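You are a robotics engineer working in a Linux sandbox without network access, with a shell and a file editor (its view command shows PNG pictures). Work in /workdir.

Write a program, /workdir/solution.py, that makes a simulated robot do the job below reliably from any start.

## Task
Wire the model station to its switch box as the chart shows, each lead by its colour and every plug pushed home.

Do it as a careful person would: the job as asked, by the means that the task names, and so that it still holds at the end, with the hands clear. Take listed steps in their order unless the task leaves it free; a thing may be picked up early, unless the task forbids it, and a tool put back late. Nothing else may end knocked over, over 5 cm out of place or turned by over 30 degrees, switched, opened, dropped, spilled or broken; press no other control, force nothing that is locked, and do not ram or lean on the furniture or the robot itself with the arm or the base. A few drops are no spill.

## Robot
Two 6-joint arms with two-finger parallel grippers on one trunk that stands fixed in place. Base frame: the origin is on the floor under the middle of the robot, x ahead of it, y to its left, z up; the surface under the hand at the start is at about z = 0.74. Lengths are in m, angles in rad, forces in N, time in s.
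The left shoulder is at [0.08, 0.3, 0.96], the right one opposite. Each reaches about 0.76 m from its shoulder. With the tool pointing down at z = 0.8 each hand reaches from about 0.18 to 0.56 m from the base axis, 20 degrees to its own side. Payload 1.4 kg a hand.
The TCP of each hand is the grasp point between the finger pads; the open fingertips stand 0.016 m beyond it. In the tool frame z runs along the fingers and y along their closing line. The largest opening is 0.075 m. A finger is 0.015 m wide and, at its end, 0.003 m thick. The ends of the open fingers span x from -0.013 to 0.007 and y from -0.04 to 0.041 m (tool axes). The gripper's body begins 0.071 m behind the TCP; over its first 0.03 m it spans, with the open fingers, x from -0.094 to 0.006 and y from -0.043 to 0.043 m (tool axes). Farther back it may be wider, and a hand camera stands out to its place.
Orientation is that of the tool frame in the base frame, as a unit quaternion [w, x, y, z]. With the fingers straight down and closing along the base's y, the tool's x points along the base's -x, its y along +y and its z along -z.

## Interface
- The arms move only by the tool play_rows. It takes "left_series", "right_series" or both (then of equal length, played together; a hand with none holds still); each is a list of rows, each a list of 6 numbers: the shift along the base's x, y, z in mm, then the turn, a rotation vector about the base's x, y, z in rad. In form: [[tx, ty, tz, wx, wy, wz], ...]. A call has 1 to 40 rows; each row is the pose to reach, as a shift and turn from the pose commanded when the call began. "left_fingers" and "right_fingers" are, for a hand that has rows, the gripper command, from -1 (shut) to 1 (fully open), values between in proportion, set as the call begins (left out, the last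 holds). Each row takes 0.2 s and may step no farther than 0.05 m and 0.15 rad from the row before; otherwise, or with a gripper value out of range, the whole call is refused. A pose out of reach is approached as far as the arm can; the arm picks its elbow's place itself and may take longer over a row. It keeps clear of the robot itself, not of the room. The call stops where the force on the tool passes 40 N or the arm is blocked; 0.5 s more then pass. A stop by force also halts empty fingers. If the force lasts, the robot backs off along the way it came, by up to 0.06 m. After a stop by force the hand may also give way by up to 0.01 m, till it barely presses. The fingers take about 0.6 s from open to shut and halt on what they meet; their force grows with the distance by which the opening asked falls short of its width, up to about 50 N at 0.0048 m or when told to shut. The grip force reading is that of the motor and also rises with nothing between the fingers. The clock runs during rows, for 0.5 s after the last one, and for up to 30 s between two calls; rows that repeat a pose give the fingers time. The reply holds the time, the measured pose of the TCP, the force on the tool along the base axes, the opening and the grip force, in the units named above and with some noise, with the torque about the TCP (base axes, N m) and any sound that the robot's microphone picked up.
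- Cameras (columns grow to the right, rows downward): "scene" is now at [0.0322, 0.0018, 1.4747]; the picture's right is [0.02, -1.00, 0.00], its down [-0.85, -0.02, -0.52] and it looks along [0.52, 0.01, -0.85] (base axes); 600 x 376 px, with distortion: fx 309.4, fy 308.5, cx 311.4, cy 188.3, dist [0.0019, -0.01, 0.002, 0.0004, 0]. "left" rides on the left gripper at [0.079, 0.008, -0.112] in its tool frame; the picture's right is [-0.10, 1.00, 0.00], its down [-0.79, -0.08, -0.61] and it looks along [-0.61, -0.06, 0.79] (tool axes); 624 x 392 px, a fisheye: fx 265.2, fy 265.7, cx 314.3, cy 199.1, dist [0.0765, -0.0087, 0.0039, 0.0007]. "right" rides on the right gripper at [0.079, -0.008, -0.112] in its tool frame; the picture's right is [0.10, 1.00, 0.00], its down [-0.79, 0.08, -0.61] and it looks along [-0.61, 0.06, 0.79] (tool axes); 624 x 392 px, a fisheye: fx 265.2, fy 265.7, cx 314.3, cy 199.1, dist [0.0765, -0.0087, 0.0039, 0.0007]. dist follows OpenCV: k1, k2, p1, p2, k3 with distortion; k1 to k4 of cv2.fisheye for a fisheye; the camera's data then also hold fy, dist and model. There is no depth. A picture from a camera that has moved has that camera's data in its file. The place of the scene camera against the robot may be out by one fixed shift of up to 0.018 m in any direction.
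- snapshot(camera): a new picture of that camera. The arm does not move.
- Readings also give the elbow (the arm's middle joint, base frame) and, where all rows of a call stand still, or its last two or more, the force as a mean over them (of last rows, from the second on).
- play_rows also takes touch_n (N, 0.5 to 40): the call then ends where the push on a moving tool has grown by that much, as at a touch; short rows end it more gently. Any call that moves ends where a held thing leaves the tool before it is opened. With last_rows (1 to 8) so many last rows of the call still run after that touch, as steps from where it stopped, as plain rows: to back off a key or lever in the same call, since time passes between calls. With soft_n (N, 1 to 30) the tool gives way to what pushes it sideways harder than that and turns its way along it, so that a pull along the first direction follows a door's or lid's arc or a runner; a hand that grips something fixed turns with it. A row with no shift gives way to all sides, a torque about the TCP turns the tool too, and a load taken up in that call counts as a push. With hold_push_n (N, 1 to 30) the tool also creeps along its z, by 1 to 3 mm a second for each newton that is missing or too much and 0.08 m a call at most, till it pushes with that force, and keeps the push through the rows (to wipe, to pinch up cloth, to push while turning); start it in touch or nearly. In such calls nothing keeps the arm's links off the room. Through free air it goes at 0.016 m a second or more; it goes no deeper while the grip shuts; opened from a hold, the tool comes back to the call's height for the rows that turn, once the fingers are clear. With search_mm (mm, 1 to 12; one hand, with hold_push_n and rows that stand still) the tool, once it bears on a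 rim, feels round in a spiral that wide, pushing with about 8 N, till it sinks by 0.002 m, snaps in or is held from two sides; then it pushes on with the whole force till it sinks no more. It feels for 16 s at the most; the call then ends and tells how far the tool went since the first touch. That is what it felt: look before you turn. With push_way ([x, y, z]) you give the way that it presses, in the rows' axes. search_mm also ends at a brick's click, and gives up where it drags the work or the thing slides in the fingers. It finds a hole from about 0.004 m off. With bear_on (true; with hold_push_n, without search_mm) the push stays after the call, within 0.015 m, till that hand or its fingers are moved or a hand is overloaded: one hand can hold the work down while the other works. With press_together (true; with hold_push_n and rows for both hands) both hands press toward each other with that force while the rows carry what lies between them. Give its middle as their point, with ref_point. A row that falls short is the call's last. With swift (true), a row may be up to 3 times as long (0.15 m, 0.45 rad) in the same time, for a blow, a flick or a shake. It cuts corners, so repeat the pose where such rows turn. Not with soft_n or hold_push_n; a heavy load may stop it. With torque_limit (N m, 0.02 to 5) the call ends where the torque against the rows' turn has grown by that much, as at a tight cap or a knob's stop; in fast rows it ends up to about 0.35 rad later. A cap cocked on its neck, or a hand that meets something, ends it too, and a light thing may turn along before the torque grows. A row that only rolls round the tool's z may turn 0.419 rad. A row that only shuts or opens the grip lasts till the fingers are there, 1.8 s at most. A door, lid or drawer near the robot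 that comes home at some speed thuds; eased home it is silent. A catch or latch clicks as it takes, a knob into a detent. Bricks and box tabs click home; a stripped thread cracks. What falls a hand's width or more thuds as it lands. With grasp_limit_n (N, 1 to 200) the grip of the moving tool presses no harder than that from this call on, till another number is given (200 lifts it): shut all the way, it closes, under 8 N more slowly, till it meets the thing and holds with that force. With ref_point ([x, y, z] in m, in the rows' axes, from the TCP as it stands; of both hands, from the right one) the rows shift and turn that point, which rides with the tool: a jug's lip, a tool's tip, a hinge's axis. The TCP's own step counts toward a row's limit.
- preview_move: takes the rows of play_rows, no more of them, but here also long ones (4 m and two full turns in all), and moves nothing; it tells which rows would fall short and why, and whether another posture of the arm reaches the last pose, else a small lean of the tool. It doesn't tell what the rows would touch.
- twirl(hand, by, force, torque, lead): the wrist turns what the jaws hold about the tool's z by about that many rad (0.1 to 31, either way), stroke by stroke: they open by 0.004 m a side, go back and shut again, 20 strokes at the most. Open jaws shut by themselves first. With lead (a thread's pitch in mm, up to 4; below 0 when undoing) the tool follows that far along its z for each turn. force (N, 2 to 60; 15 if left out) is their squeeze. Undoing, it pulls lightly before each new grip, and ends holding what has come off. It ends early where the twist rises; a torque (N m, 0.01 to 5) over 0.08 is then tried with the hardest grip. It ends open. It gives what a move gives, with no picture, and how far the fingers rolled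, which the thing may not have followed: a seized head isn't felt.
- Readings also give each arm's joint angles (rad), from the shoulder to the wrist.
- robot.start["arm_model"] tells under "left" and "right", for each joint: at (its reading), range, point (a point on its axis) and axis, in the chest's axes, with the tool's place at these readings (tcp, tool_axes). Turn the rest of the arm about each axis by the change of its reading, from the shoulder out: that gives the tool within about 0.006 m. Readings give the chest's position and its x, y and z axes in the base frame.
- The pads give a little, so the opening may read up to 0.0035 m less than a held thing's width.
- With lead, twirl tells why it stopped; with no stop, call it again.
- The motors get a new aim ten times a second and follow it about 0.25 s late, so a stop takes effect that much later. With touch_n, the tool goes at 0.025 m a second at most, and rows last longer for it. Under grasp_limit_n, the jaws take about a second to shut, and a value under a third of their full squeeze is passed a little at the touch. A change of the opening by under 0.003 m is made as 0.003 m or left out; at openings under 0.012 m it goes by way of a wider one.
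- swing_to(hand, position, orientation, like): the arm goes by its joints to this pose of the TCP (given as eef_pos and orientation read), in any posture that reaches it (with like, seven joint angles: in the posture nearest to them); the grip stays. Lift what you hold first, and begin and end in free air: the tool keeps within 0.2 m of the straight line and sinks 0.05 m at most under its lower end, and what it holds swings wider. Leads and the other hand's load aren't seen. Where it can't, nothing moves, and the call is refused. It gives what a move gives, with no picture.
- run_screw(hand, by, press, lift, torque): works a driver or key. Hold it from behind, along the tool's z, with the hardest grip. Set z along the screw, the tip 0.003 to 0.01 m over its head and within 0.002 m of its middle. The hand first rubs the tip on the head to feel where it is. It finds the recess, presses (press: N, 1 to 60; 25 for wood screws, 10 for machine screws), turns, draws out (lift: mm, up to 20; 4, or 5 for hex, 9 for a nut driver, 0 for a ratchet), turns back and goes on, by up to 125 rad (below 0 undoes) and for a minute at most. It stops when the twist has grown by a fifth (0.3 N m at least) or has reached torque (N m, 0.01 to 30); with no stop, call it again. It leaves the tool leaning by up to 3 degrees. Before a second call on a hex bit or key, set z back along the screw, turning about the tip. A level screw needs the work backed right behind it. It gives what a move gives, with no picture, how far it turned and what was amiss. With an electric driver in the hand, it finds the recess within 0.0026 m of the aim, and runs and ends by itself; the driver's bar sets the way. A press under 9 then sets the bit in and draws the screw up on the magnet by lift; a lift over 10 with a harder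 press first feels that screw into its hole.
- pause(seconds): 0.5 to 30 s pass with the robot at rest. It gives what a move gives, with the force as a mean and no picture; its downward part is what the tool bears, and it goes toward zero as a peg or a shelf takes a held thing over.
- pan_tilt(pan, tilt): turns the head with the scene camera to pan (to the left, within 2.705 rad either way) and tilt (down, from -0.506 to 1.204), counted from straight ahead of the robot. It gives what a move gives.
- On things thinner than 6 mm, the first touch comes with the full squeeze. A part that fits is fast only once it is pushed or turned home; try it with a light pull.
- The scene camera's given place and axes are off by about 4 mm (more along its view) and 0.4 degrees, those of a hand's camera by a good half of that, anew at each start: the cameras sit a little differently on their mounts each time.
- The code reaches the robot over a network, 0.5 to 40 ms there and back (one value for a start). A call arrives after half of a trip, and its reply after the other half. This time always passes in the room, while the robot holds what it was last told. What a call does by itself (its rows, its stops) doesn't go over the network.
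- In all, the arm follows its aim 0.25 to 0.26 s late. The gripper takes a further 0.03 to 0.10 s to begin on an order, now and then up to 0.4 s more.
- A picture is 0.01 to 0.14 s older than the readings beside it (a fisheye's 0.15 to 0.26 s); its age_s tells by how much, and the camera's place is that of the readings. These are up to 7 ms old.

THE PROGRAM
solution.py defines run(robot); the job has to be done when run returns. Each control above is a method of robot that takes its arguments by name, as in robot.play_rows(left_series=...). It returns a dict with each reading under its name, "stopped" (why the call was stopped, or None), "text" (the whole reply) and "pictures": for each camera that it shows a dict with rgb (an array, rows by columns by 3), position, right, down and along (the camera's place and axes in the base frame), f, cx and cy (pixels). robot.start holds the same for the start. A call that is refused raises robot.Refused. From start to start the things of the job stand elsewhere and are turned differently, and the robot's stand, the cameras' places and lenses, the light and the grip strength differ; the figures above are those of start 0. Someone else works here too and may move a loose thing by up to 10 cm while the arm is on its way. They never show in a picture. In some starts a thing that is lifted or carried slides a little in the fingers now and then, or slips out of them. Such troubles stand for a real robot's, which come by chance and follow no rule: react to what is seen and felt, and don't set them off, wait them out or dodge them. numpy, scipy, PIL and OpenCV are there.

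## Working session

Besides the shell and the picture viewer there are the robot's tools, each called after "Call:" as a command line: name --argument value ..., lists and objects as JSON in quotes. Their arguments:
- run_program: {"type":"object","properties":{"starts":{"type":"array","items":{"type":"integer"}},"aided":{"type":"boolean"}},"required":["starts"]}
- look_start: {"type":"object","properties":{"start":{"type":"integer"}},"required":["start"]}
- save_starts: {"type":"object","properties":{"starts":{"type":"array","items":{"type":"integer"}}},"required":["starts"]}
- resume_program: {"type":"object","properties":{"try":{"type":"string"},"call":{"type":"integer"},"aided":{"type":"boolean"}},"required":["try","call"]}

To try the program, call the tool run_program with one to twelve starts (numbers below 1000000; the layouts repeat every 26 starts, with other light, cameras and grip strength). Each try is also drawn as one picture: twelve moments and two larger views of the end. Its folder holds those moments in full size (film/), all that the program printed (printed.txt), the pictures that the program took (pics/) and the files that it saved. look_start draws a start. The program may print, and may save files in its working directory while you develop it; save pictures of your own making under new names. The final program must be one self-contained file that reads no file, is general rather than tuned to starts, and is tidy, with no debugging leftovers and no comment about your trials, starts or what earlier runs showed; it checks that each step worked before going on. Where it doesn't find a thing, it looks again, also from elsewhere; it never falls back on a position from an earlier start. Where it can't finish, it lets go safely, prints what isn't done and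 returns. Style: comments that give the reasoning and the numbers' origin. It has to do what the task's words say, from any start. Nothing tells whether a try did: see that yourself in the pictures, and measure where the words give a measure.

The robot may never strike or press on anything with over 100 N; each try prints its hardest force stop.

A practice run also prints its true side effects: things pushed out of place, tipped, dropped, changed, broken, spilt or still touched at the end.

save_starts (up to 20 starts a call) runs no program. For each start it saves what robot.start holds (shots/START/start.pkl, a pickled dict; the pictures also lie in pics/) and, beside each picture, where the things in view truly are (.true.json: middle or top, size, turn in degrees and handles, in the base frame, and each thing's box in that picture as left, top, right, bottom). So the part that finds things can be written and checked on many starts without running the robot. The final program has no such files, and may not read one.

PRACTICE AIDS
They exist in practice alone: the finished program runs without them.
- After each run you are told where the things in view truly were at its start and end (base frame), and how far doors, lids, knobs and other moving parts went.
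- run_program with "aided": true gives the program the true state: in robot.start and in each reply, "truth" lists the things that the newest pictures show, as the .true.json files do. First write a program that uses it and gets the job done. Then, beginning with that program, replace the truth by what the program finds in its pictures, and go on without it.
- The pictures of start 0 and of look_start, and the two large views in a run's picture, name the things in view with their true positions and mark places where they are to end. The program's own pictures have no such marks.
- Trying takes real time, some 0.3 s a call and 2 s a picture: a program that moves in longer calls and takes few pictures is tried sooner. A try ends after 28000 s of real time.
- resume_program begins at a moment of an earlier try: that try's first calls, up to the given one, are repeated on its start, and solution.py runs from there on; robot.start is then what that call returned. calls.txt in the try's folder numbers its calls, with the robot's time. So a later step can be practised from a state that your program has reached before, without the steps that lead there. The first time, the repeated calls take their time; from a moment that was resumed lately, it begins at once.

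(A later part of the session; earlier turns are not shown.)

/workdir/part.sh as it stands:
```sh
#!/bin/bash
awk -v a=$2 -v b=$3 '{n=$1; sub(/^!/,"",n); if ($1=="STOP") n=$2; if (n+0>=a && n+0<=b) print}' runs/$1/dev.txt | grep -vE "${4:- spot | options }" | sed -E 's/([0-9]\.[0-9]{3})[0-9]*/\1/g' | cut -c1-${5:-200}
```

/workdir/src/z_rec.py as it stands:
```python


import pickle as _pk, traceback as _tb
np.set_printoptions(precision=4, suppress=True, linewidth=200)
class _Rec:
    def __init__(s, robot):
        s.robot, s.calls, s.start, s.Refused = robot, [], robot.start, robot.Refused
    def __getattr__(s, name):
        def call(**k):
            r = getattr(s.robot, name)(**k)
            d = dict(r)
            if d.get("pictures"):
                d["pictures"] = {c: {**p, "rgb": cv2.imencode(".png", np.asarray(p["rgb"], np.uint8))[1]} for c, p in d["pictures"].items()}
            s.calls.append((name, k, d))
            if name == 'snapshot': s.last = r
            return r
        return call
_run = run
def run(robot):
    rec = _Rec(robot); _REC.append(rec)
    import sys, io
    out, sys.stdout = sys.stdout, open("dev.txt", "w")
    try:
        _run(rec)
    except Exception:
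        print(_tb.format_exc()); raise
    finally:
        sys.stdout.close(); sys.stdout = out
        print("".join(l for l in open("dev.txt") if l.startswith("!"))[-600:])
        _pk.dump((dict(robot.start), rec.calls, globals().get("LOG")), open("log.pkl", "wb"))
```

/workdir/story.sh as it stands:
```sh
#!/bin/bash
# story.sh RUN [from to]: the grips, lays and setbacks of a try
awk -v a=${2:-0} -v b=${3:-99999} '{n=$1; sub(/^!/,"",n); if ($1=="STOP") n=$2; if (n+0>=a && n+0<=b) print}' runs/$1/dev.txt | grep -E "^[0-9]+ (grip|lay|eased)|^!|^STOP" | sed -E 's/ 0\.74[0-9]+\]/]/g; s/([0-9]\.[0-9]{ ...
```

```bash
cd /workdir && python - <<'EOF'
from dv import *
st,C,L=load('010')
for c in C:
    if 'out of reach' in c[2].get('text',''): print([l for l in c[2]['text'].split('\n') if 'reach' in l or 'command' in l]); break
EOF
./story.sh 016_start2 0 2700 | cut -c1-110
```

```text
['right hand out of reach, approached as far as the arm can: row 14 (row 14: the arm would meet the other arm; short by 0.029 m and 0.0 rad)', 'stopped in row 14 (left hand): the arm was blocked (arm near the other arm); the commanded pose is now the measured one']
54 grip (purple 0) orange right body [35 0 0] R [0.364 -0.113] (0 0 0 1 0 0)
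68 lay [0.337 -0.171] 120 0.421
81 grip (purple 0) black right body [35 0 0] R [0.476 -0.117] (0 0 0 0 0 0)
94 lay [0.316 -0.081] 60 0.744
111 grip (purple 0) black right body [35 0 0] R [0.493 -0.131] (0 0 5 6 0 0)
124 lay [0.456 -0.290] 30 0.508
139 grip (purple 0) orange right body [35 0 0] R [0.402 -0.104] (0 0 0 0 0 0)
152 lay [0.456 -0.139] 90 0.366
165 grip (purple 0) purple right body [35 0 -10] D [0.508 -0.209] (0 0 0 1 0 0)
!303 purple0: the pin does not find the hole
303 lay [0.376 -0.109] 0 0.535
318 grip (purple 0) purple right body [35 0 0] D [0.383 -0.108] (0 0 0 0 0 0)
STOP 330 ['stopped in row 5 (right hand): the force on the tool passed its limit at 40 N (the readings are fro
!448 purple0: the pin does not find the hole
448 lay [0.356 0.070] 0 0.629
464 grip (purple 0) purple left body [35 0 0] D [0.356 0.071] (0 0 0 0 0 0)
!593 purple0: the pin does not find the hole
593 lay [0.356 -0.139] 0 0.747
609 grip (purple 0) purple right body [35 0 0] D [0.358 -0.145] (0 0 0 0 0 0)
654 in 13.8 0.010 : snap
658 grip (purple 1) orange right body [35 0 0] R [0.442 -0.117] (0 0 0 0 12 12)
671 lay [0.376 -0.169] 60 0.306
690 grip (purple 1) purple right body [35 0 0] D [0.378 -0.212] (11 12 4 7 12 12)
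737 in 6.6 0.011 
749 in 15.8 0.011 : snap
753 grip (black 0) black right body [35 0 0] D [0.312 -0.097] (0 0 0 0 0 0)
796 in 14 0.010 : snap
800 grip (orange 0) orange left body [35 10 10] D [0.373 -0.143] (0 0 10 11 0 0)
!813 orange0: a finger has landed on something
818 grip (orange 0) orange right body 0.004 [35 0 0] D [0.468 -0.069] (1 0 12 12 3 3)
!820 orange0: the plug is not where it was
820 grip (orange 0) orange right pin [0.000 0.000 0.000] R [0.467 -0.068] (12 12 3 4 12 12)
834 lay [0.457 -0.229] -90 0.51
849 grip (orange 0) orange right body [35 0 0] D [0.457 -0.227] (0 0 0 0 0 0)
922 in 12 0.011 
936 in 13.2 0.011 
964 in 14.4 0.011 
978 in 12.7 0.011 : snap
982 grip (orange 1) orange left body 0.004 [31 0 0] D [0.377 -0.055] (4 2 2 3 9 9)
!987 orange1: the plug is not where it was
991 grip (orange 1) orange left body 0.004 [31 0 0] D [0.375 -0.059] (2 0 0 0 7 8)
!996 orange1: the plug is not where it was
1000 grip (orange 1) orange left body 0.004 [31 0 0] D [0.376 -0.059] (2 0 0 0 10 12)
!1020 orange1: the cord is caught
1020 lay [0.315 0.130] -120 0.664
1036 grip (orange 1) orange left body [35 0 0] D [0.314 0.144] (0 0 0 0 5 5)
1084 in 15.4 0.010 : snap
1088 grip (red 0) green left body [35 0 0] R [0.415 0.331] (0 0 0 0 0 0)
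1101 lay [0.313 0.251] -90 0.497
1117 grip (red 0) green left body [35 0 0] R [0.453 0.323] (0 0 0 1 0 0)
1130 lay [0.473 0.371] -30 0.285
1145 grip (red 0) red left body [31 0 10] D [0.296 0.328] (0 0 0 0 0 0)
!1276 red0: the pin does not find the hole
1276 lay [0.393 0.311] 0 0.294
STOP 1286 ['stopped in row 2 (left hand): the force on the tool passed its limit at 40 N (the readings are fro
!1286 red0: the arm was stopped
1291 grip (red 0) red left body [35 0 0] D [0.392 0.310] (0 0 0 0 0 0)
!1421 red0: the pin does not find the hole
1421 lay [0.453 0.311] 0 0.513
1438 grip (red 0) red left body [35 0 0] D [0.451 0.309] (0 0 0 0 12 6)
1493 in 13.8 0.010 : snap
1499 grip (red 1) red left body [35 0 0] D [0.354 0.328] (0 0 0 0 4 0)
1542 in 14.3 0.010 : snap
1546 grip (yellow 0) yellow left body [15 0 20] D [0.383 0.418] (0 0 8 8 0 0)
!1682 yellow0: the pin does not find the hole
1682 lay [0.433 0.311] 0 0.463
1700 grip (yellow 0) green left body [35 0 0] R [0.333 0.252] (6 12 6 9 5 6)
1713 lay [0.315 0.070] -90 0.672
!1718 yellow0: the cord is caught
1723 grip (yellow 0) yellow left body [35 0 0] D [0.424 0.314] (0 0 0 0 0 0)
STOP 1736 ['stopped in row 3 (left hand): the force on the tool passed its limit at 40 N (the readings are fro
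!1736 yellow0: the arm was stopped
1740 grip (yellow 0) yellow left body [35 0 0] D [0.421 0.399] (0 0 0 0 2 1)
!1874 yellow0: the pin does not find the hole
1874 lay [0.492 0.401] 0 0.782
1895 grip (blue 0) blue left body [35 10 0] D [0.598 0.402] (0 0 0 1 0 0)
1951 in 13.6 0.010 : snap
1961 grip (blue 1) blue left cord [0.000 0.000 0.000] R [0.430 0.367] (12 12 1 2 0 0)
1974 lay [0.315 0.010] 30 2.251
1996 grip (blue 1) blue left body [31 0 10] D [0.313 0.019] (0 0 12 12 0 0)
2041 in 12.7 0.010 : snap
2045 grip (green 0) green left body [35 0 0] D [0.346 0.234] (9 10 12 12 5 5)
2099 in 14.3 0.011 : snap
2103 grip (green 1) green left body [35 0 0] D [0.452 0.337] (0 0 12 12 0 0)
2151 in 14.4 0.010 : snap
2156 grip (black 1) black right body [35 0 0] D [0.383 -0.185] (0 0 0 0 0 0)
2212 in 14.8 0.010 : snap
2217 grip (yellow 0) yellow left body [35 0 0] D [0.421 0.316] (0 0 0 0 10 10)
2315 in 11.8 0.010 
2327 in 13.2 0.011 
2355 in 11.7 0.011 
2368 in 12.6 0.011 
2381 grip (yellow 1) yellow left pin [35 0 -160] R [0.404 0.241] (12 7 12 12 12 12)
!2383 yellow1: the plug is not where it was
2385 grip (yellow 1) yellow left pin [0.000 0.000 0.000] R [0.406 0.254] (6 8 0 0 12 12)
2398 lay [0.353 0.340] 0 0.750
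STOP 2408 ['stopped in row 1 (left hand): the force on the tool passed its limit at 40 N (the readings are fro
2411 grip (yellow 1) yellow left body [35 0 0] D [0.349 0.334] (0 0 0 0 6 6)
2454 in 13.9 0.010 : snap
2496 in 12.8 0.011 
2505 in 12.2 0.011 
2528 in 12.4 0.011 : snap
2577 in 12.5 0.011 
2589 in 12.3 0.011 
2620 in 6.4 0.010 
2633 in 8.3 0.011 
2678 in 12.6 0.011 
2690 in 12.4 0.011 
!seated 14 unsure {('blue', 1)} missing set() 35 16 2699
```

```bash
cd /workdir && ./story.sh 016_start21 0 1500 | cut -c1-110; ./story.sh 016_start13 430 1100 | cut -c1-110; ./story.sh 016_start10 200 700 | cut -c1-110
```

```text
52 grip (purple 0) orange right body [35 0 0] R [0.406 -0.095] (0 0 1 1 0 0)
66 lay [0.375 -0.162] 90 0.224
79 grip (purple 0) orange right body [35 0 0] R [0.444 -0.095] (0 0 0 0 0 0)
92 lay [0.416 -0.160] 90 0.236
107 grip (purple 0) purple right body [35 0 0] D [0.559 -0.162] (0 0 1 1 0 0)
156 in 13.5 0.010 : snap
164 grip (purple 1) purple right body [35 0 0] D [0.502 -0.204] (0 0 0 0 0 0)
209 in 14.9 0.010 : snap
213 grip (black 0) black right body [35 0 0] D [0.445 -0.137] (0 0 0 0 4 1)
260 in 14 0.010 : snap
264 grip (orange 0) orange right body [35 0 0] D [0.370 -0.156] (0 0 0 0 0 0)
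312 in 14 0.010 : snap
316 grip (orange 1) orange right body [35 0 0] D [0.401 -0.114] (0 0 7 5 0 0)
359 in 14.4 0.010 : snap
364 grip (red 0) green left body [35 0 -180] R [0.415 0.323] (0 0 0 0 0 0)
377 lay [0.363 0.319] -90 0.379
390 grip (red 0) green left body [35 0 0] R [0.453 0.317] (0 0 0 0 0 0)
403 lay [0.364 0.259] -90 0.499
421 grip (red 0) red left body [15 0 30] D [0.359 0.423] (0 0 1 0 0 0)
466 in 13.5 0.011 : snap
470 grip (red 1) red left body 0.004 [35 0 0] D [0.384 0.369] (3 2 12 12 7 8)
517 in 14.2 0.011 : snap
521 grip (yellow 0) yellow left body [35 0 0] D [0.504 0.394] (0 0 0 0 0 0)
!656 yellow0: the pin does not find the hole
656 lay [0.368 0.108] 0 0.308
671 grip (yellow 0) yellow left body [35 0 0] D [0.371 0.107] (0 0 0 0 0 0)
713 in 14.1 0.010 : snap
719 grip (yellow 1) yellow left cord 0.004 [0.000 0.000 0.000] R [0.442 0.287] (12 12 12 12 8 0)
732 lay [0.421 0.350] 30 0.354
!736 yellow1: the cord is caught
741 grip (yellow 1) green left body [35 0 -180] R [0.380 0.242] (3 7 11 12 12 12)
754 lay [0.369 0.078] -120 1.133
!792 yellow1: no free plug in sight
!477 red0: the pin does not find the hole
477 lay [0.320 0.078] 30 0.985
495 grip (red 0) red left body [35 0 0] D [0.316 0.082] (0 0 0 0 10 12)
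!499 red0: the plug is not where it was
500 grip (red 0) red right body [35 0 0] D [0.252 0.084] (5 5 12 12 0 0)
557 in 15.5 0.011 : snap
562 grip (red 1) red left body [35 0 0] D [0.307 0.114] (0 0 0 1 0 0)
607 in 14.5 0.011 : snap
611 grip (yellow 0) yellow left body [35 0 0] D [0.347 0.377] (0 0 0 0 0 0)
667 in 14.3 0.011 : snap
671 grip (yellow 1) yellow left body [35 0 0] D [0.383 0.383] (0 0 0 0 0 0)
716 in 14 0.011 : snap
720 grip (blue 0) blue left body [35 20 20] D [0.667 0.406] (0 0 1 2 0 0)
777 in 14.2 0.011 : snap
785 grip (blue 1) blue left pin [0.000 0.000 0.000] R [0.423 0.367] (10 8 0 1 12 12)
798 lay [0.316 0.287] 60 1.458
814 grip (blue 1) blue left body [35 0 0] D [0.316 0.284] (0 0 0 0 0 0)
869 in 13.8 0.011 : snap
!903 green0: no free plug in sight
!963 green0: no free plug in sight
!993 green0: no free plug in sight
1023 grip (green 0) green left cord 0.004 [15 0 0] R [0.451 0.340] (12 12 9 8 4 0)
1036 lay [0.393 0.408] 0 0.243
1049 grip (green 0) green left body [35 0 0] D [0.404 0.367] (0 0 0 0 0 0)
1098 in 12.9 0.011 
204 grip (black 0) black right body [35 0 0] D [0.400 -0.224] (0 0 0 0 0 0)
252 in 14.9 0.011 : snap
256 grip (orange 0) orange right body [35 0 0] D [0.367 -0.160] (12 12 6 8 12 9)
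!258 orange0: the plug is not where it was
258 grip (orange 0) orange right cord [0.000 0.000 0.000] R [0.357 -0.152] (12 12 12 12 5 7)
271 lay [0.344 -0.232] 0 0.418
!275 orange0: the cord is caught
303 grip (orange 0) orange right pin [0.000 0.000 0.000] R [0.354 -0.146] (12 12 0 0 12 11)
317 lay [0.344 -0.233] 30 0.422
331 grip (orange 0) orange right body [35 0 0] D [0.343 -0.230] (0 0 0 0 0 0)
377 in 14.5 0.011 : snap
381 grip (orange 1) orange right body [35 0 0] D [0.329 -0.099] (3 3 2 0 0 0)
424 in 12.6 0.010 : snap
429 grip (red 0) red left body [15 0 10] D [0.281 0.424] (0 0 0 0 0 0)
475 in 11.7 0.011 
486 in 14 0.011 : snap
490 grip (red 1) red left body [35 0 0] D [0.337 0.404] (0 0 0 0 0 0)
536 in 13.3 0.011 : snap
540 grip (yellow 0) yellow left body [0 0 20] D [0.402 0.436] (0 0 0 0 0 0)
590 in 10.3 0.011 
599 in 15.2 0.011 : snap
603 grip (yellow 1) yellow left body [35 0 0] D [0.411 0.389] (0 0 0 0 0 0)
646 in 13.5 0.011 : snap
650 grip (blue 0) blue left body [40 10 30] D [0.669 0.397] (0 0 0 1 0 0)
!652 blue0: out of reach
653 grip (blue 0) blue left body [31 30 10] D [0.711 0.394] (0 0 1 4 1 4)
```

```bash
cd /workdir && ./part.sh 016_start0 1115 1135 " spot [^b]| spot bla" 220; ./part.sh 016_start17 531 540 " spot [^r]" 220; ./part.sh 016_start2 979 1020 " spot [^o]" 220;  ./part.sh 016_start13 780 1025 " spot [^g]|poke|push|nose|touch" 220 | uniq -f1 | head -40
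```

```text
1116 options ((blue 0.4) (blue 11.5))
1118 spot blue (([0.596 0.300 0.745] -95 0.96 17 0) ([0.636 0.295 0.745] -95 0.93 -1 0))
1118 options ((blue 0.4) (blue 4.1))
1118 grip (blue 0) blue left body 0.008 [35.0 10.0 0.0] True [0.596 0.300 0.745] (0 0 0 0 0 0)
1120 spot blue (([0.632 0.303 0.746] -96 0.96 -1 0) ([0.591 0.307 0.746] -96 0.85 17 3.2))
1122 plug [0.591 0.307 0.745] [-0.082 -0.996 -0.000] -0.023 (([0.585 0.304 0.746] 90) ([0.625 0.300 0.746] 90))
!1122 blue0: the plug is not where it was
1123 options ((blue 0.9))
1125 spot blue (([0.597 0.300 0.746] -96 0.97 17 0) ([0.636 0.295 0.746] -97 0.94 17 0))
1125 options ((blue 3.4) (blue 4.2))
1125 grip (blue 0) blue left body 0.008 [35.0 10.0 0.0] True [0.597 0.300 0.746] (0 0 0 0 0 0)
1127 spot blue (([0.632 0.304 0.746] -95 0.97 -1 0) ([0.590 0.308 0.746] -95 0.86 17 3.3))
1129 plug [0.590 0.308 0.746] [-0.073 -0.997 0.000] -0.067 (([0.585 0.304 0.746] 90) ([0.625 0.300 0.746] 90))
!1129 blue0: the plug is not where it was
1130 options ((blue 1.2))
1130 grip (blue 0) blue left body 0.008 [35.0 10.0 20.0] True [0.636 0.295 0.746] (0 0 0 1 0 0)
1132 spot blue (([0.633 0.300 0.746] -96 0.96 17 0) ([0.592 0.304 0.746] -96 0.9 -1 3.2))
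1134 plug [0.634 0.301 0.747] [-0.115 -0.993 -0.000] 0.572 (([0.585 0.304 0.746] 90) ([0.625 0.300 0.746] 90))
534 spot red (([0.364 0.240 0.746] 18 0.71 7 9.7))
534 options ((red 6.8))
534 grip (red 1) red left body 0.004 [35.0 0.0 0.0] True [0.364 0.240 0.746] (10 6 12 12 8 9)
536 spot red (([0.363 0.240 0.745] -160 0.57 7 12))
!536 red1: the plug is not where it was
536 options ((red 13.1))
536 grip (red 1) red left cord 0.008 [0.0 0.0 -180.0] False [0.363 0.240 0.745] (12 11 6 9 3 4)
538 spot red (([0.364 0.239 0.746] 18 0.75 7 7.4))
!538 red1: the plug is not where it was
538 options ((red 9.7))
538 grip (red 1) red left body 0.004 [35.0 0.0 0.0] True [0.364 0.239 0.746] (7 5 12 12 8 8)
540 spot red (([0.362 0.239 0.746] 14 0.67 7 9.1))
982 spot orange (([0.377 -0.055 0.746] -128 0.66 14 3.8))
982 options ((orange 3.8))
982 grip (orange 1) orange left body 0.004 [31.0 0.0 0.0] True [0.377 -0.055 0.746] (4 2 2 3 9 9)
985 spot orange (([0.368 -0.069 0.746] -130 0.58 14 3.6))
987 plug [0.365 -0.072 0.745] [-0.689 -0.724 0.000] 0.186 (([0.376 -0.062 0.751] 65) ([0.407 0.058 0.757] 91))
!987 orange1: the plug is not where it was
991 spot orange (([0.375 -0.059 0.746] -128 0.7 14 2.1))
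991 options ((orange 4.5))
991 grip (orange 1) orange left body 0.004 [31.0 0.0 0.0] True [0.375 -0.059 0.746] (2 0 0 0 7 8)
994 spot orange (([0.368 -0.069 0.745] -129 0.59 14 3.9))
996 plug [0.365 -0.072 0.745] [-0.681 -0.731 -0.001] 0.191 (([0.376 -0.062 0.751] 65) ([0.407 0.058 0.757] 91))
!996 orange1: the plug is not where it was
1000 spot orange (([0.376 -0.059 0.746] -133 0.64 14 1.7))
1000 options ((orange 7.9))
1000 grip (orange 1) orange left body 0.004 [31.0 0.0 0.0] True [0.376 -0.059 0.746] (2 0 0 0 10 12)
1003 spot orange (([0.366 -0.069 0.745] -126 0.61 14 3.6))
1005 plug [0.367 -0.069 0.746] [-0.571 -0.820 -0.000] 0.401 (([0.376 -0.062 0.751] 65) ([0.407 0.058 0.757] 91))
1012 down [-1.0 0.5 4.1] [-2.0 1.7 6.1]
1014 held [-0.007 0.000 0.020] [-0.858 0.000 0.513] 0.011
!1020 orange1: the cord is caught
1020 lay [0.315 0.130 0.746] -120 0.664
781 spot green ()
785 options ((blue 7.7))
785 grip (blue 1) blue left pin 0.008 [0.000 0.000 0.000] False [0.423 0.367 0.746] (10 8 0 1 12 12)
789 plug [0.420 0.371 0.746] [0.479 0.877 -0.000] 0.963 (([0.409 0.100 0.758] 90) ([0.429 0.361 0.748] 82))
796 down [-0.1 0.3 1.1] [-2.2 -0.4 4.6]
798 held [0.010 0.000 0.010] [-1.000 0.000 0.000] 0.002
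798 lay [0.316 0.287 0.746] 60 1.458
814 spot green (([0.443 0.353 0.746] -174 0.35 -1 0))
814 options ((blue -0.3))
814 grip (blue 1) blue left body 0.008 [35.0 0.0 0.0] True [0.316 0.284 0.746] (0 0 0 0 0 0)
818 plug [0.316 0.286 0.745] [0.499 0.866 -0.000] 0.733 (([0.409 0.100 0.758] 90) ([0.321 0.279 0.746] 90))
825 down [0.3 0.2 1.3] [-1.5 -1.7 7.6]
827 held [-0.007 0.000 0.019] [-0.820 -0.000 0.572] 0.011
869 eased [13.8 2.9 -0.2] 0.011 : snap
871 options ((green 9.9))
873 spot green ()
903 inspect green 0 [1.8 -0.2 -0.0] 0.000 True
!903 green0: no free plug in sight
905 spot green ()
913 spot green (([0.450 0.338 0.746] -1 0.49 14 12))
915 spot green ()
921 spot green (([0.447 0.336 0.746] -4 0.37 -1 7.2))
923 spot green ()
930 options ((green 10.9))
933 spot green ()
943 spot green (([0.452 0.352 0.746] 1 0.48 14 12))
945 spot green ()
963 inspect green 0 [4.5 -0.6 0.0] -0.001 True
!963 green0: no free plug in sight
965 spot green ()
993 inspect green 0 [4.9 0.1 0.0] 0.000 True
!993 green0: no free plug in sight
995 spot green ()
1003 spot green (([0.450 0.339 0.746] -1 0.46 14 12))
1005 spot green ()
1011 spot green (([0.444 0.337 0.746] -4 0.36 -1 6.6))
1013 spot green ()
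1020 options ((green 10.4))
1023 spot green (([0.451 0.340 0.746] -1 0.42 14 12))
1023 options ((green 11.7))
```

```bash
cd /workdir && ./part.sh 016_start21 714 900 " spot [^y]|poke|push|nose|touch" 200 | uniq -f1 | head -50; ./story.sh 016_start21 900 3300 | cut -c1-100 | head -30
```

```text
717 spot yellow (([0.441 0.287 0.746] 28 0.82 -1 12))
717 options ((yellow 8.8))
719 spot yellow (([0.442 0.287 0.746] 27 0.67 13 12))
719 options ((yellow 8.4))
719 grip (yellow 1) yellow left cord 0.004 [0.000 0.000 0.000] False [0.442 0.287 0.746] (12 12 12 12 8 0)
721 spot yellow (([0.441 0.287 0.746] 28 0.7 13 10.1))
723 plug [0.441 0.286 0.746] [0.887 0.460 0.000] 0.412 (([0.448 0.277 0.746] 90) ([0.459 0.184 0.758] 89))
730 down [0.733 0.408 0.566] [-1.7 0.4 4.3]
732 held [-0.039 0.000 0.009] [-1.000 0.000 -0.000] 0.005
732 lay [0.421 0.350 0.746] 30 0.354
!736 yellow1: the cord is caught
741 spot yellow (([0.421 0.278 0.746] 36 0.7 14 12))
741 options ((green 9.7))
741 grip (yellow 1) green left body 0.008 [35.0 0.0 -180.0] False [0.380 0.242 0.746] (3 7 11 12 12 12)
745 plug [0.380 0.243 0.746] [-0.890 -0.454 -0.000] 0.625 (([0.440 0.242 0.754] 57) ([0.383 0.233 0.746] 90))
752 down [-0.1 -0.1 1.5] [-2.0 1.1 8.0]
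754 held [0.011 0.000 0.005] [0.818 -0.000 -0.574] 0.011
754 lay [0.369 0.078 0.746] -120 1.133
770 spot yellow ()
774 spot yellow (([0.359 0.132 0.746] 119 0.5 -1 5.1))
776 spot yellow ()
780 spot yellow (([0.358 0.133 0.746] 114 0.58 -1 7.5) ([0.370 0.091 0.745] -79 0.51 -1 12))
782 spot yellow ()
792 inspect yellow 1 [-1.5 0.2 0.1] 0.122 True
!792 yellow1: no free plug in sight
794 spot yellow (([0.358 0.131 0.746] 120 0.53 -1 7.9))
796 spot yellow (([0.358 0.127 0.746] -48 0.46 -1 12))
798 spot yellow ()
802 spot yellow (([0.370 0.093 0.746] -77 0.42 -1 12))
804 spot yellow ()
811 spot yellow (([0.357 0.140 0.745] 136 0.45 -1 12))
811 options ((yellow 15))
814 spot yellow ()
816 spot yellow (([0.358 0.131 0.746] 120 0.51 -1 8))
818 spot yellow ()
824 spot yellow (([0.370 0.092 0.746] -76 0.37 -1 12))
826 spot yellow ()
833 spot yellow (([0.357 0.140 0.745] 135 0.41 -1 12))
833 options ((yellow 15.3))
836 spot yellow ()
838 spot yellow (([0.358 0.131 0.746] 120 0.54 -1 8.4))
840 spot yellow (([0.359 0.130 0.746] 121 0.37 -1 12))
842 spot yellow ()
846 spot yellow (([0.370 0.092 0.746] -78 0.45 -1 12))
848 spot yellow ()
855 spot yellow (([0.357 0.140 0.746] 134 0.35 -1 12))
855 options ((yellow 15.9))
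858 spot yellow ()
860 spot yellow (([0.358 0.132 0.746] 119 0.48 -1 8.5))
862 spot yellow ()
STOP 2389 ["left : row 12 (row 12: the arm can't take that pose from this posture; short by 0.004 m 
!2389 yellow1: the arm was stopped
!2411 yellow1: no free plug in sight
2411 grip (blue 0) blue left body [35 10 0] D [0.643 0.440] (0 0 0 1 0 0)
!2413 blue0: out of reach
2418 grip (blue 0) blue left body [35 10 0] D [0.642 0.441] (0 0 0 1 0 0)
!2420 blue0: out of reach
2421 grip (blue 0) blue left body [40 10 20] D [0.675 0.463] (0 0 0 2 0 0)
!2423 blue0: out of reach
2424 grip (blue 0) blue left body [35 10 10] D [0.647 0.443] (0 0 3 3 0 0)
!2428 blue0: the plug is not where it was
2429 grip (green 0) green right body [35 -20 -40] D [0.435 0.247] (0 0 2 3 12 12)
!2432 green0: the plug is not where it was
2433 grip (green 0) green left body [35 0 0] D [0.373 0.073] (3 5 0 0 9 9)
!2436 green0: the plug is not where it was
2436 grip (green 0) green left body 0.004 [35 0 -180] R [0.435 0.271] (10 1 11 9 12 12)
!2438 green0: the plug is not where it was
2440 grip (green 0) green left body [35 0 10] D [0.401 0.134] (0 0 0 0 0 0)
2482 in 6.7 0.011 
2492 in 14.1 0.011 
2519 in 15.6 0.010 : snap
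2524 grip (green 1) green left body [31 0 -20] D [0.418 0.258] (6 7 0 0 12 12)
!2528 green1: the plug is not where it was
2532 grip (green 1) green left body [31 0 -20] D [0.419 0.257] (0 0 12 12 12 12)
!2537 green1: the plug is not where it was
2540 grip (green 1) green left body [31 0 -20] D [0.419 0.258] (0 0 12 12 12 12)
!2544 green1: the plug is not where it was
2548 grip (green 1) green left body [35 0 -20] D [0.418 0.258] (0 0 12 12 12 12)
!2553 green1: the plug is not where it was
2557 grip (black 1) black left body [35 0 0] D [0.431 -0.133] (0 0 0 0 0 0)
```

```bash
cd /workdir && ./story.sh 016_start14 0 360 | cut -c1-110; echo; ./story.sh 016_start16 0 700 | cut -c1-110; echo; ./story.sh 016_start19 0 700 | cut -c1-110; echo; ./story.sh 016_start8 0 3000 | cut -c1-110 | head -30;  echo; ./story.sh 016_start3 0 1000 | cut -c1-110 | head -50
```

```text
52 grip (purple 0) purple right body [15 0 -10] D [0.524 -0.421] (0 0 0 0 0 0)
107 in 14.3 0.011 : snap
111 grip (purple 1) purple right body 0.004 [35 0 0] D [0.449 -0.399] (4 3 7 6 6 10)
STOP 123 ['stopped in row 1 (right hand): the force on the tool passed its limit at 40 N (the readings are fro
155 in 14.9 0.011 : snap
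159 grip (black 0) black right body [15 0 0] D [0.410 -0.343] (0 0 0 0 0 0)
207 in 14.3 0.011 : snap
211 grip (orange 0) orange right body [25 0 0] D [0.252 -0.296] (4 4 0 0 0 0)
257 in 10.2 0.011 
269 in 12 0.011 
295 in 15.1 0.011 : snap
STOP 296 ["left : row 1 (row 1: the arm can't take that pose from this posture; short by 0 m and 0.052 rad)"]
321 grip (orange 1) black right body [35 0 0] R [0.412 -0.332] (0 0 0 0 0 0)
335 lay [0.372 -0.379] 0 0.396
348 grip (orange 1) orange left cord [35 20 20] R [0.187 -0.269] (12 12 0 1 0 0)
STOP 351 ["left : row 8 (row 8: the arm can't take that pose from this posture; short by 0.011 m and 0.052 rad
!351 orange1: the arm was stopped
351 grip (orange 1) orange left cord [35 20 20] R [0.187 -0.269] (12 12 0 1 0 0)
!355 orange1: the plug is not where it was

52 grip (purple 0) orange right body [35 0 0] R [0.250 -0.145] (0 0 1 1 0 0)
66 lay [0.286 -0.181] 90 1.351
80 grip (purple 0) purple right body [0 10 0] D [0.511 -0.243] (0 0 0 1 0 0)
!84 purple0: the plug is not where it was
111 grip (purple 0) purple right body [0 10 -30] D [0.476 -0.220] (0 0 1 1 0 0)
161 in 14.2 0.011 : snap
169 grip (purple 1) purple right body [35 0 0] D [0.390 -0.231] (0 0 0 0 0 0)
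STOP 181 ['stopped in row 3 (right hand): the force on the tool passed its limit at 40 N (the readings are fro
212 in 13.9 0.010 : snap
216 grip (black 0) black right body [0.000 0.000 0.000] D [0.320 -0.279] (0 0 0 0 0 0)
267 in 10 0.010 
278 in 14.4 0.010 : snap
282 grip (orange 0) orange right body [0.000 0.000 0.000] D [0.288 -0.169] (0 0 12 12 6 6)
329 in 11.6 0.011 
339 in 15.2 0.010 : snap
STOP 340 ["right : row 1 (row 1: the arm can't take that pose from this posture; short by 0 m and 0.07 rad)"]
STOP 352 ['right : row 13 (row 13: joint 4 at its end (1 is at the shoulder); short by 0.012 m and 0.035 rad)'
!352 orange1: the arm was stopped
!376 orange1: no free plug in sight
!400 orange1: no free plug in sight
!424 orange1: no free plug in sight
424 grip (red 0) red left body [0 0 -10] D [0.213 0.375] (0 0 0 0 0 0)
473 in 13.8 0.011 : snap
!495 red1: no free plug in sight
!499 red1: the plug cannot be reached
!519 red1: no free plug in sight
!523 red1: the plug cannot be reached
523 grip (yellow 0) yellow left body [0.000 0.000 0.000] D [0.318 0.326] (0 0 0 1 0 0)
!536 yellow0: the socket is out of this grip's reach
536 lay [0.319 0.420] -60 1.468
549 grip (yellow 0) yellow left body [0.000 0.000 0.000] D [0.330 0.422] (0 0 4 3 0 0)
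!562 yellow0: the socket is out of this grip's reach
562 lay [0.297 0.479] -30 1.307
575 grip (yellow 0) yellow left body [0.000 0.000 0.000] D [0.302 0.482] (0 0 0 1 0 0)
!588 yellow0: the socket is out of this grip's reach
588 lay [0.279 0.419] 0 1.346
604 grip (yellow 0) yellow left body [0.000 0.000 0.000] D [0.286 0.420] (0 0 0 0 0 0)
!617 yellow0: the socket is out of this grip's reach
617 lay [0.257 0.477] 0 1.31
630 grip (blue 0) blue left body [35 0 0] R [0.520 0.397] (0 0 0 0 0 0)
!634 blue0: the plug is not where it was
635 grip (blue 0) blue left body [35 0 0] R [0.555 0.413] (0 0 0 0 0 0)
!639 blue0: the plug is not where it was
640 grip (blue 0) blue left cord [0.000 0.000 0.000] R [0.526 0.404] (0 0 2 3 0 0)
653 lay [0.459 0.426] -60 7.233
666 grip (blue 0) blue left body [35 0 10] R [0.455 0.421] (0 0 0 0 0 0)
679 lay [0.245 -0.183] -90 3.263
!seated 7 unsure set() missing {('green', 0), ('red', 1), ('green', 1), ('blue', 1), ('yellow', 1), ('orange',

52 grip (purple 0) purple right body [0 10 0] D [0.467 -0.383] (0 0 0 0 0 0)
!55 purple0: the plug is not where it was
55 grip (purple 0) purple right body [0 0 20] D [0.502 -0.391] (0 0 0 0 0 0)
!59 purple0: the plug is not where it was
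64 grip (purple 0) purple right body [0 10 0] D [0.465 -0.383] (0 0 0 0 0 0)
!66 purple0: the plug is not where it was
66 grip (purple 0) purple right body [0 0 20] D [0.503 -0.391] (0 0 0 0 0 0)
!70 purple0: the plug is not where it was
71 grip (black 0) black right body [0.000 0.000 0.000] D [0.322 -0.355] (0 1 0 1 0 0)
121 in 10.1 0.010 
133 in 13.7 0.010 
160 in 14 0.011 : snap
165 grip (orange 0) orange right body [0 0 -10] D [0.216 -0.425] (0 0 0 0 0 0)
STOP 215 ['stopped in row 6 (right hand): the arm was blocked (hand on something outside); the commanded pose 
!215 orange0: the arm was stopped
240 in 14.4 0.011 
253 in 13.7 0.011 
260 grip (orange 1) orange right body [35 0 0] D [0.250 -0.331] (0 0 0 0 0 0)
STOP 304 ['stopped in row 5 (right hand): the force on the tool passed its limit at 40 N (the readings are fro
!304 orange1: the arm was stopped
332 in 7.8 0.011 
343 in 10 0.010 
351 grip (red 0) red left body [0.000 0.000 0.000] D [0.242 0.150] (0 0 0 0 0 0)
427 in 13.1 0.010 
438 in 13.7 0.010 : snap
459 grip (red 1) red right cord [35 0 -10] R [0.188 0.154] (4 9 12 12 0 0)
!462 red1: the plug is not where it was
462 grip (red 1) red left cord [35 -20 40] R [0.164 0.154] (12 12 2 2 10 12)
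STOP 465 ["left : row 25 (row 25: the arm would meet the robot's body; short by 0.009 m and 0.052 rad)"]
!465 red1: the arm was stopped
465 grip (red 1) red left cord [35 -20 40] R [0.164 0.154] (12 12 2 2 10 12)
!477 red1: the fingers do not hold the plug by its cord (0 m)
496 grip (red 1) red left body [35 -20 0] D [0.187 0.102] (12 12 12 12 8 12)
STOP 498 ["left : row 21 (row 21: the arm would meet the robot's body; short by m and 0.052 rad)"]
!498 red1: the arm was stopped
498 grip (yellow 0) yellow left body [0.000 0.000 0.000] D [0.320 0.291] (0 0 7 12 2 4)
!635 yellow0: the pin does not find the hole
635 lay [0.295 0.358] 0 2.173
656 grip (yellow 0) yellow left body [0.000 0.000 0.000] D [0.287 0.367] (3 4 0 0 0 0)
!seated 9 unsure set() missing {('green', 1), ('purple', 1), ('green', 0), ('red', 1), ('purple', 0)} 30 34 30

54 grip (purple 0) purple right body [0 0 10] D [0.368 -0.312] (0 0 0 0 0 0)
!59 purple0: the plug is not where it was
60 grip (purple 0) purple right body [0 -10 30] D [0.405 -0.318] (0 0 0 1 0 0)
!64 purple0: the plug is not where it was
67 grip (purple 0) purple right body [0 0 10] D [0.368 -0.311] (0 0 0 0 0 0)
!69 purple0: the plug is not where it was
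69 grip (purple 0) purple right body [0 -10 30] D [0.405 -0.318] (0 0 0 0 0 0)
!73 purple0: the plug is not where it was
74 grip (black 0) black right body [0.000 0.000 0.000] D [0.316 -0.374] (0 0 0 0 0 0)
124 in 11.9 0.011 
133 in 15.2 0.011 : snap
137 grip (orange 0) orange right body [0.000 0.000 0.000] D [0.219 -0.316] (12 12 10 12 12 12)
STOP 185 ['stopped in row 5 (right hand): the arm was blocked (hand on something outside); the commanded pose 
!185 orange0: the arm was stopped
STOP 213 ['stopped in row 6 (left hand): the arm was blocked (hand on something outside); the commanded pose i
!213 orange0: the arm was stopped
294 grip (orange 1) orange right body [0 0 -10] R [0.300 -0.089] (0 0 2 3 0 0)
!298 orange1: the plug is not where it was
!328 orange1: no free plug in sight
!seated 10 unsure {('blue', 0)} missing {('red', 1), ('purple', 1), ('orange', 1), ('purple', 0)} 30 48 6068

56 grip (purple 0) orange right body [35 0 0] R [0.318 -0.268] (0 0 1 1 0 0)
70 lay [0.273 -0.196] 90 0.437
86 grip (purple 0) purple right body [35 0 -10] D [0.525 -0.358] (0 0 0 0 0 0)
138 in 14.1 0.010 : snap
STOP 139 ["right : row 1 (row 1: the arm can't take that pose from this posture; short by 0 m and 0.07 rad)"]
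159 grip (purple 1) purple right body [35 0 0] D [0.422 -0.353] (0 0 0 0 0 0)
!164 purple1: the plug is not where it was
STOP 172 ['right : row 1 (row 1: joint 4 at its end (1 is at the shoulder); short by 0.017 m and 0 rad)']
!172 purple1: the arm was stopped
172 grip (purple 1) purple right body [35 0 0] D [0.417 -0.352] (0 0 2 2 0 0)
227 in 10.3 0.010 
STOP 228 ["right : row 1 (row 1: the arm can't take that pose from this posture; short by 0 m and 0.07 rad)"]
239 in 10.8 0.010 
263 in 14.5 0.011 : snap
268 grip (black 0) black right body [35 0 0] D [0.398 -0.287] (0 0 0 0 0 0)
!279 black0: a finger has landed on something
282 grip (black 0) black right body [35 0 0] D [0.363 -0.266] (4 4 0 1 0 0)
!306 black0: the cord is caught
306 lay [0.311 -0.044] 60 1.167
320 grip (black 0) black right body [35 0 0] D [0.316 -0.046] (0 0 0 0 0 0)
!340 black0: the cord is caught
340 lay [0.270 -0.046] 60 1.272
369 grip (black 0) black right body [35 0 0] D [0.279 -0.050] (0 0 0 0 0 0)
!382 black0: the socket is out of this grip's reach
382 lay [0.377 -0.342] 0 1.507
400 grip (orange 0) orange right cord [0 -10 160] R [0.223 -0.233] (12 12 12 12 6 9)
413 lay [0.272 -0.165] 120 0.74
426 grip (orange 0) orange right body [35 0 0] D [0.275 -0.148] (0 0 0 0 0 0)
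!437 orange0: a finger has landed on something
440 grip (orange 0) orange right body [35 0 0] D [0.276 -0.149] (0 0 0 0 0 0)
!453 orange0: the socket is out of this grip's reach
453 lay [0.267 0.013] 120 0.973
469 grip (orange 0) black right cord [0 0 -180] R [0.352 -0.172] (11 11 7 7 0 0)
!471 orange0: the plug is not where it was
471 grip (orange 0) orange right body [35 0 -10] D [0.278 0.017] (0 0 0 0 0 0)
!484 orange0: the socket is out of this grip's reach
484 lay [0.266 0.073] 120 0.73
499 grip (red 0) green left body [35 0 0] R [0.407 0.183] (0 0 0 0 0 0)
512 lay [0.361 0.226] -90 0.782
525 grip (red 0) red left body [35 0 0] R [0.320 0.148] (0 0 0 1 0 0)
538 lay [0.320 0.225] -60 0.958
551 grip (red 0) red left body [25 0 0] D [0.283 0.132] (0 0 1 1 0 0)
594 in 14.4 0.010 : snap
598 grip (red 1) red left body [35 0 0] D [0.330 0.214] (0 0 8 6 0 0)
642 in 14.4 0.010 : snap
646 grip (yellow 0) yellow left body [25 0 0] D [0.319 0.292] (0 0 0 0 0 0)
694 in 14.1 0.010 : snap
698 grip (yellow 1) yellow left body [35 0 0] D [0.332 0.245] (0 0 0 0 0 0)
741 in 14.5 0.010 : snap
745 grip (blue 0) blue left body [25 0 0] D [0.560 0.282] (0 0 0 0 0 0)
```

View /workdir/runs/016_start16/film.png

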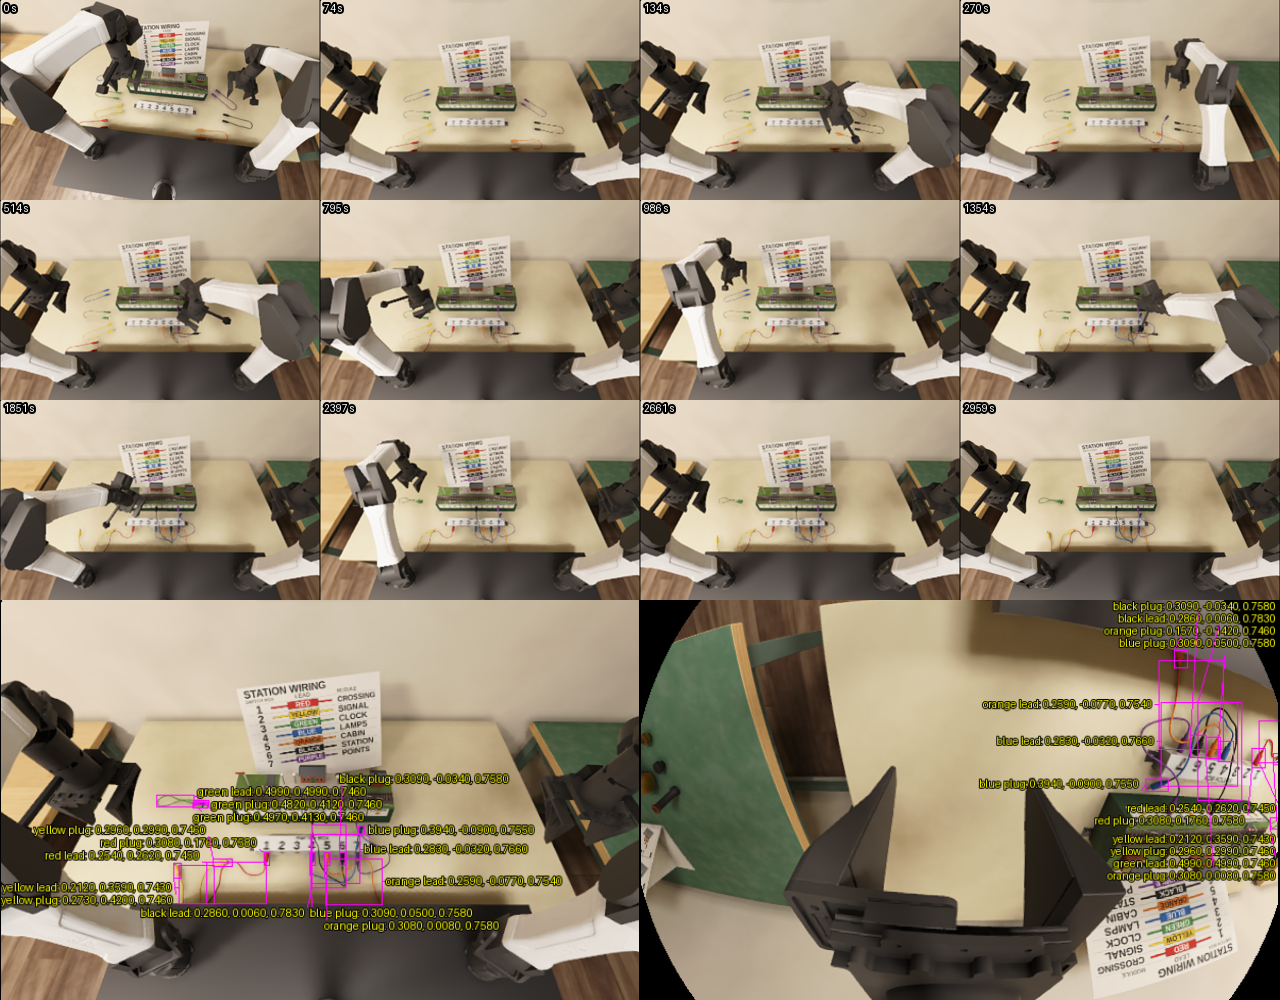

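```bash
cd /workdir && ls && wc -l src/*.py && cat b.sh
```

```text
__pycache__
b.sh
build.sh
dev.py
devlib.py
dv.py
lint.py
mont.py
part.sh
pics
poses.pkl
runs
shots
solution.py
src
src_v1
src_v2
src_v3
start0
story.sh
t1.py
t10.py
t11.py
t12.py
t13.py
t14.py
t15.py
t16.py
t17.py
t18.py
t19.py
t2.py
t20.py
t21.py
t22.py
t23.py
t24.py
t25.py
t26.py
t27.py
t28.py
t29.py
t3.py
t30.py
t31.py
t32.py
t33.py
t34.py
t35.py
t36.py
t37.py
t38.py
t4.py
t40.py
t41.py
t5.py
t6.py
t7.py
t8.py
t9.py
v
   116 src/a_geom.py
   298 src/b_arm.py
   278 src/c_rig.py
    51 src/cam.py
   226 src/d_plug.py
   790 src/e_job.py
    40 src/exp1.py
    34 src/exp2.py
    14 src/exp3.py
    23 src/exp4.py
    20 src/exp5.py
    25 src/exp6.py
    17 src/exp7.py
    54 src/kin.py
   105 src/units.py
   111 src/x1.py
    24 src/y_dev.py
     5 src/y_dev0.py
    30 src/z_rec.py
  2261 total
#!/bin/bash
./build.sh src/e_job.py "$@" src/y_dev.py src/z_rec.py
```

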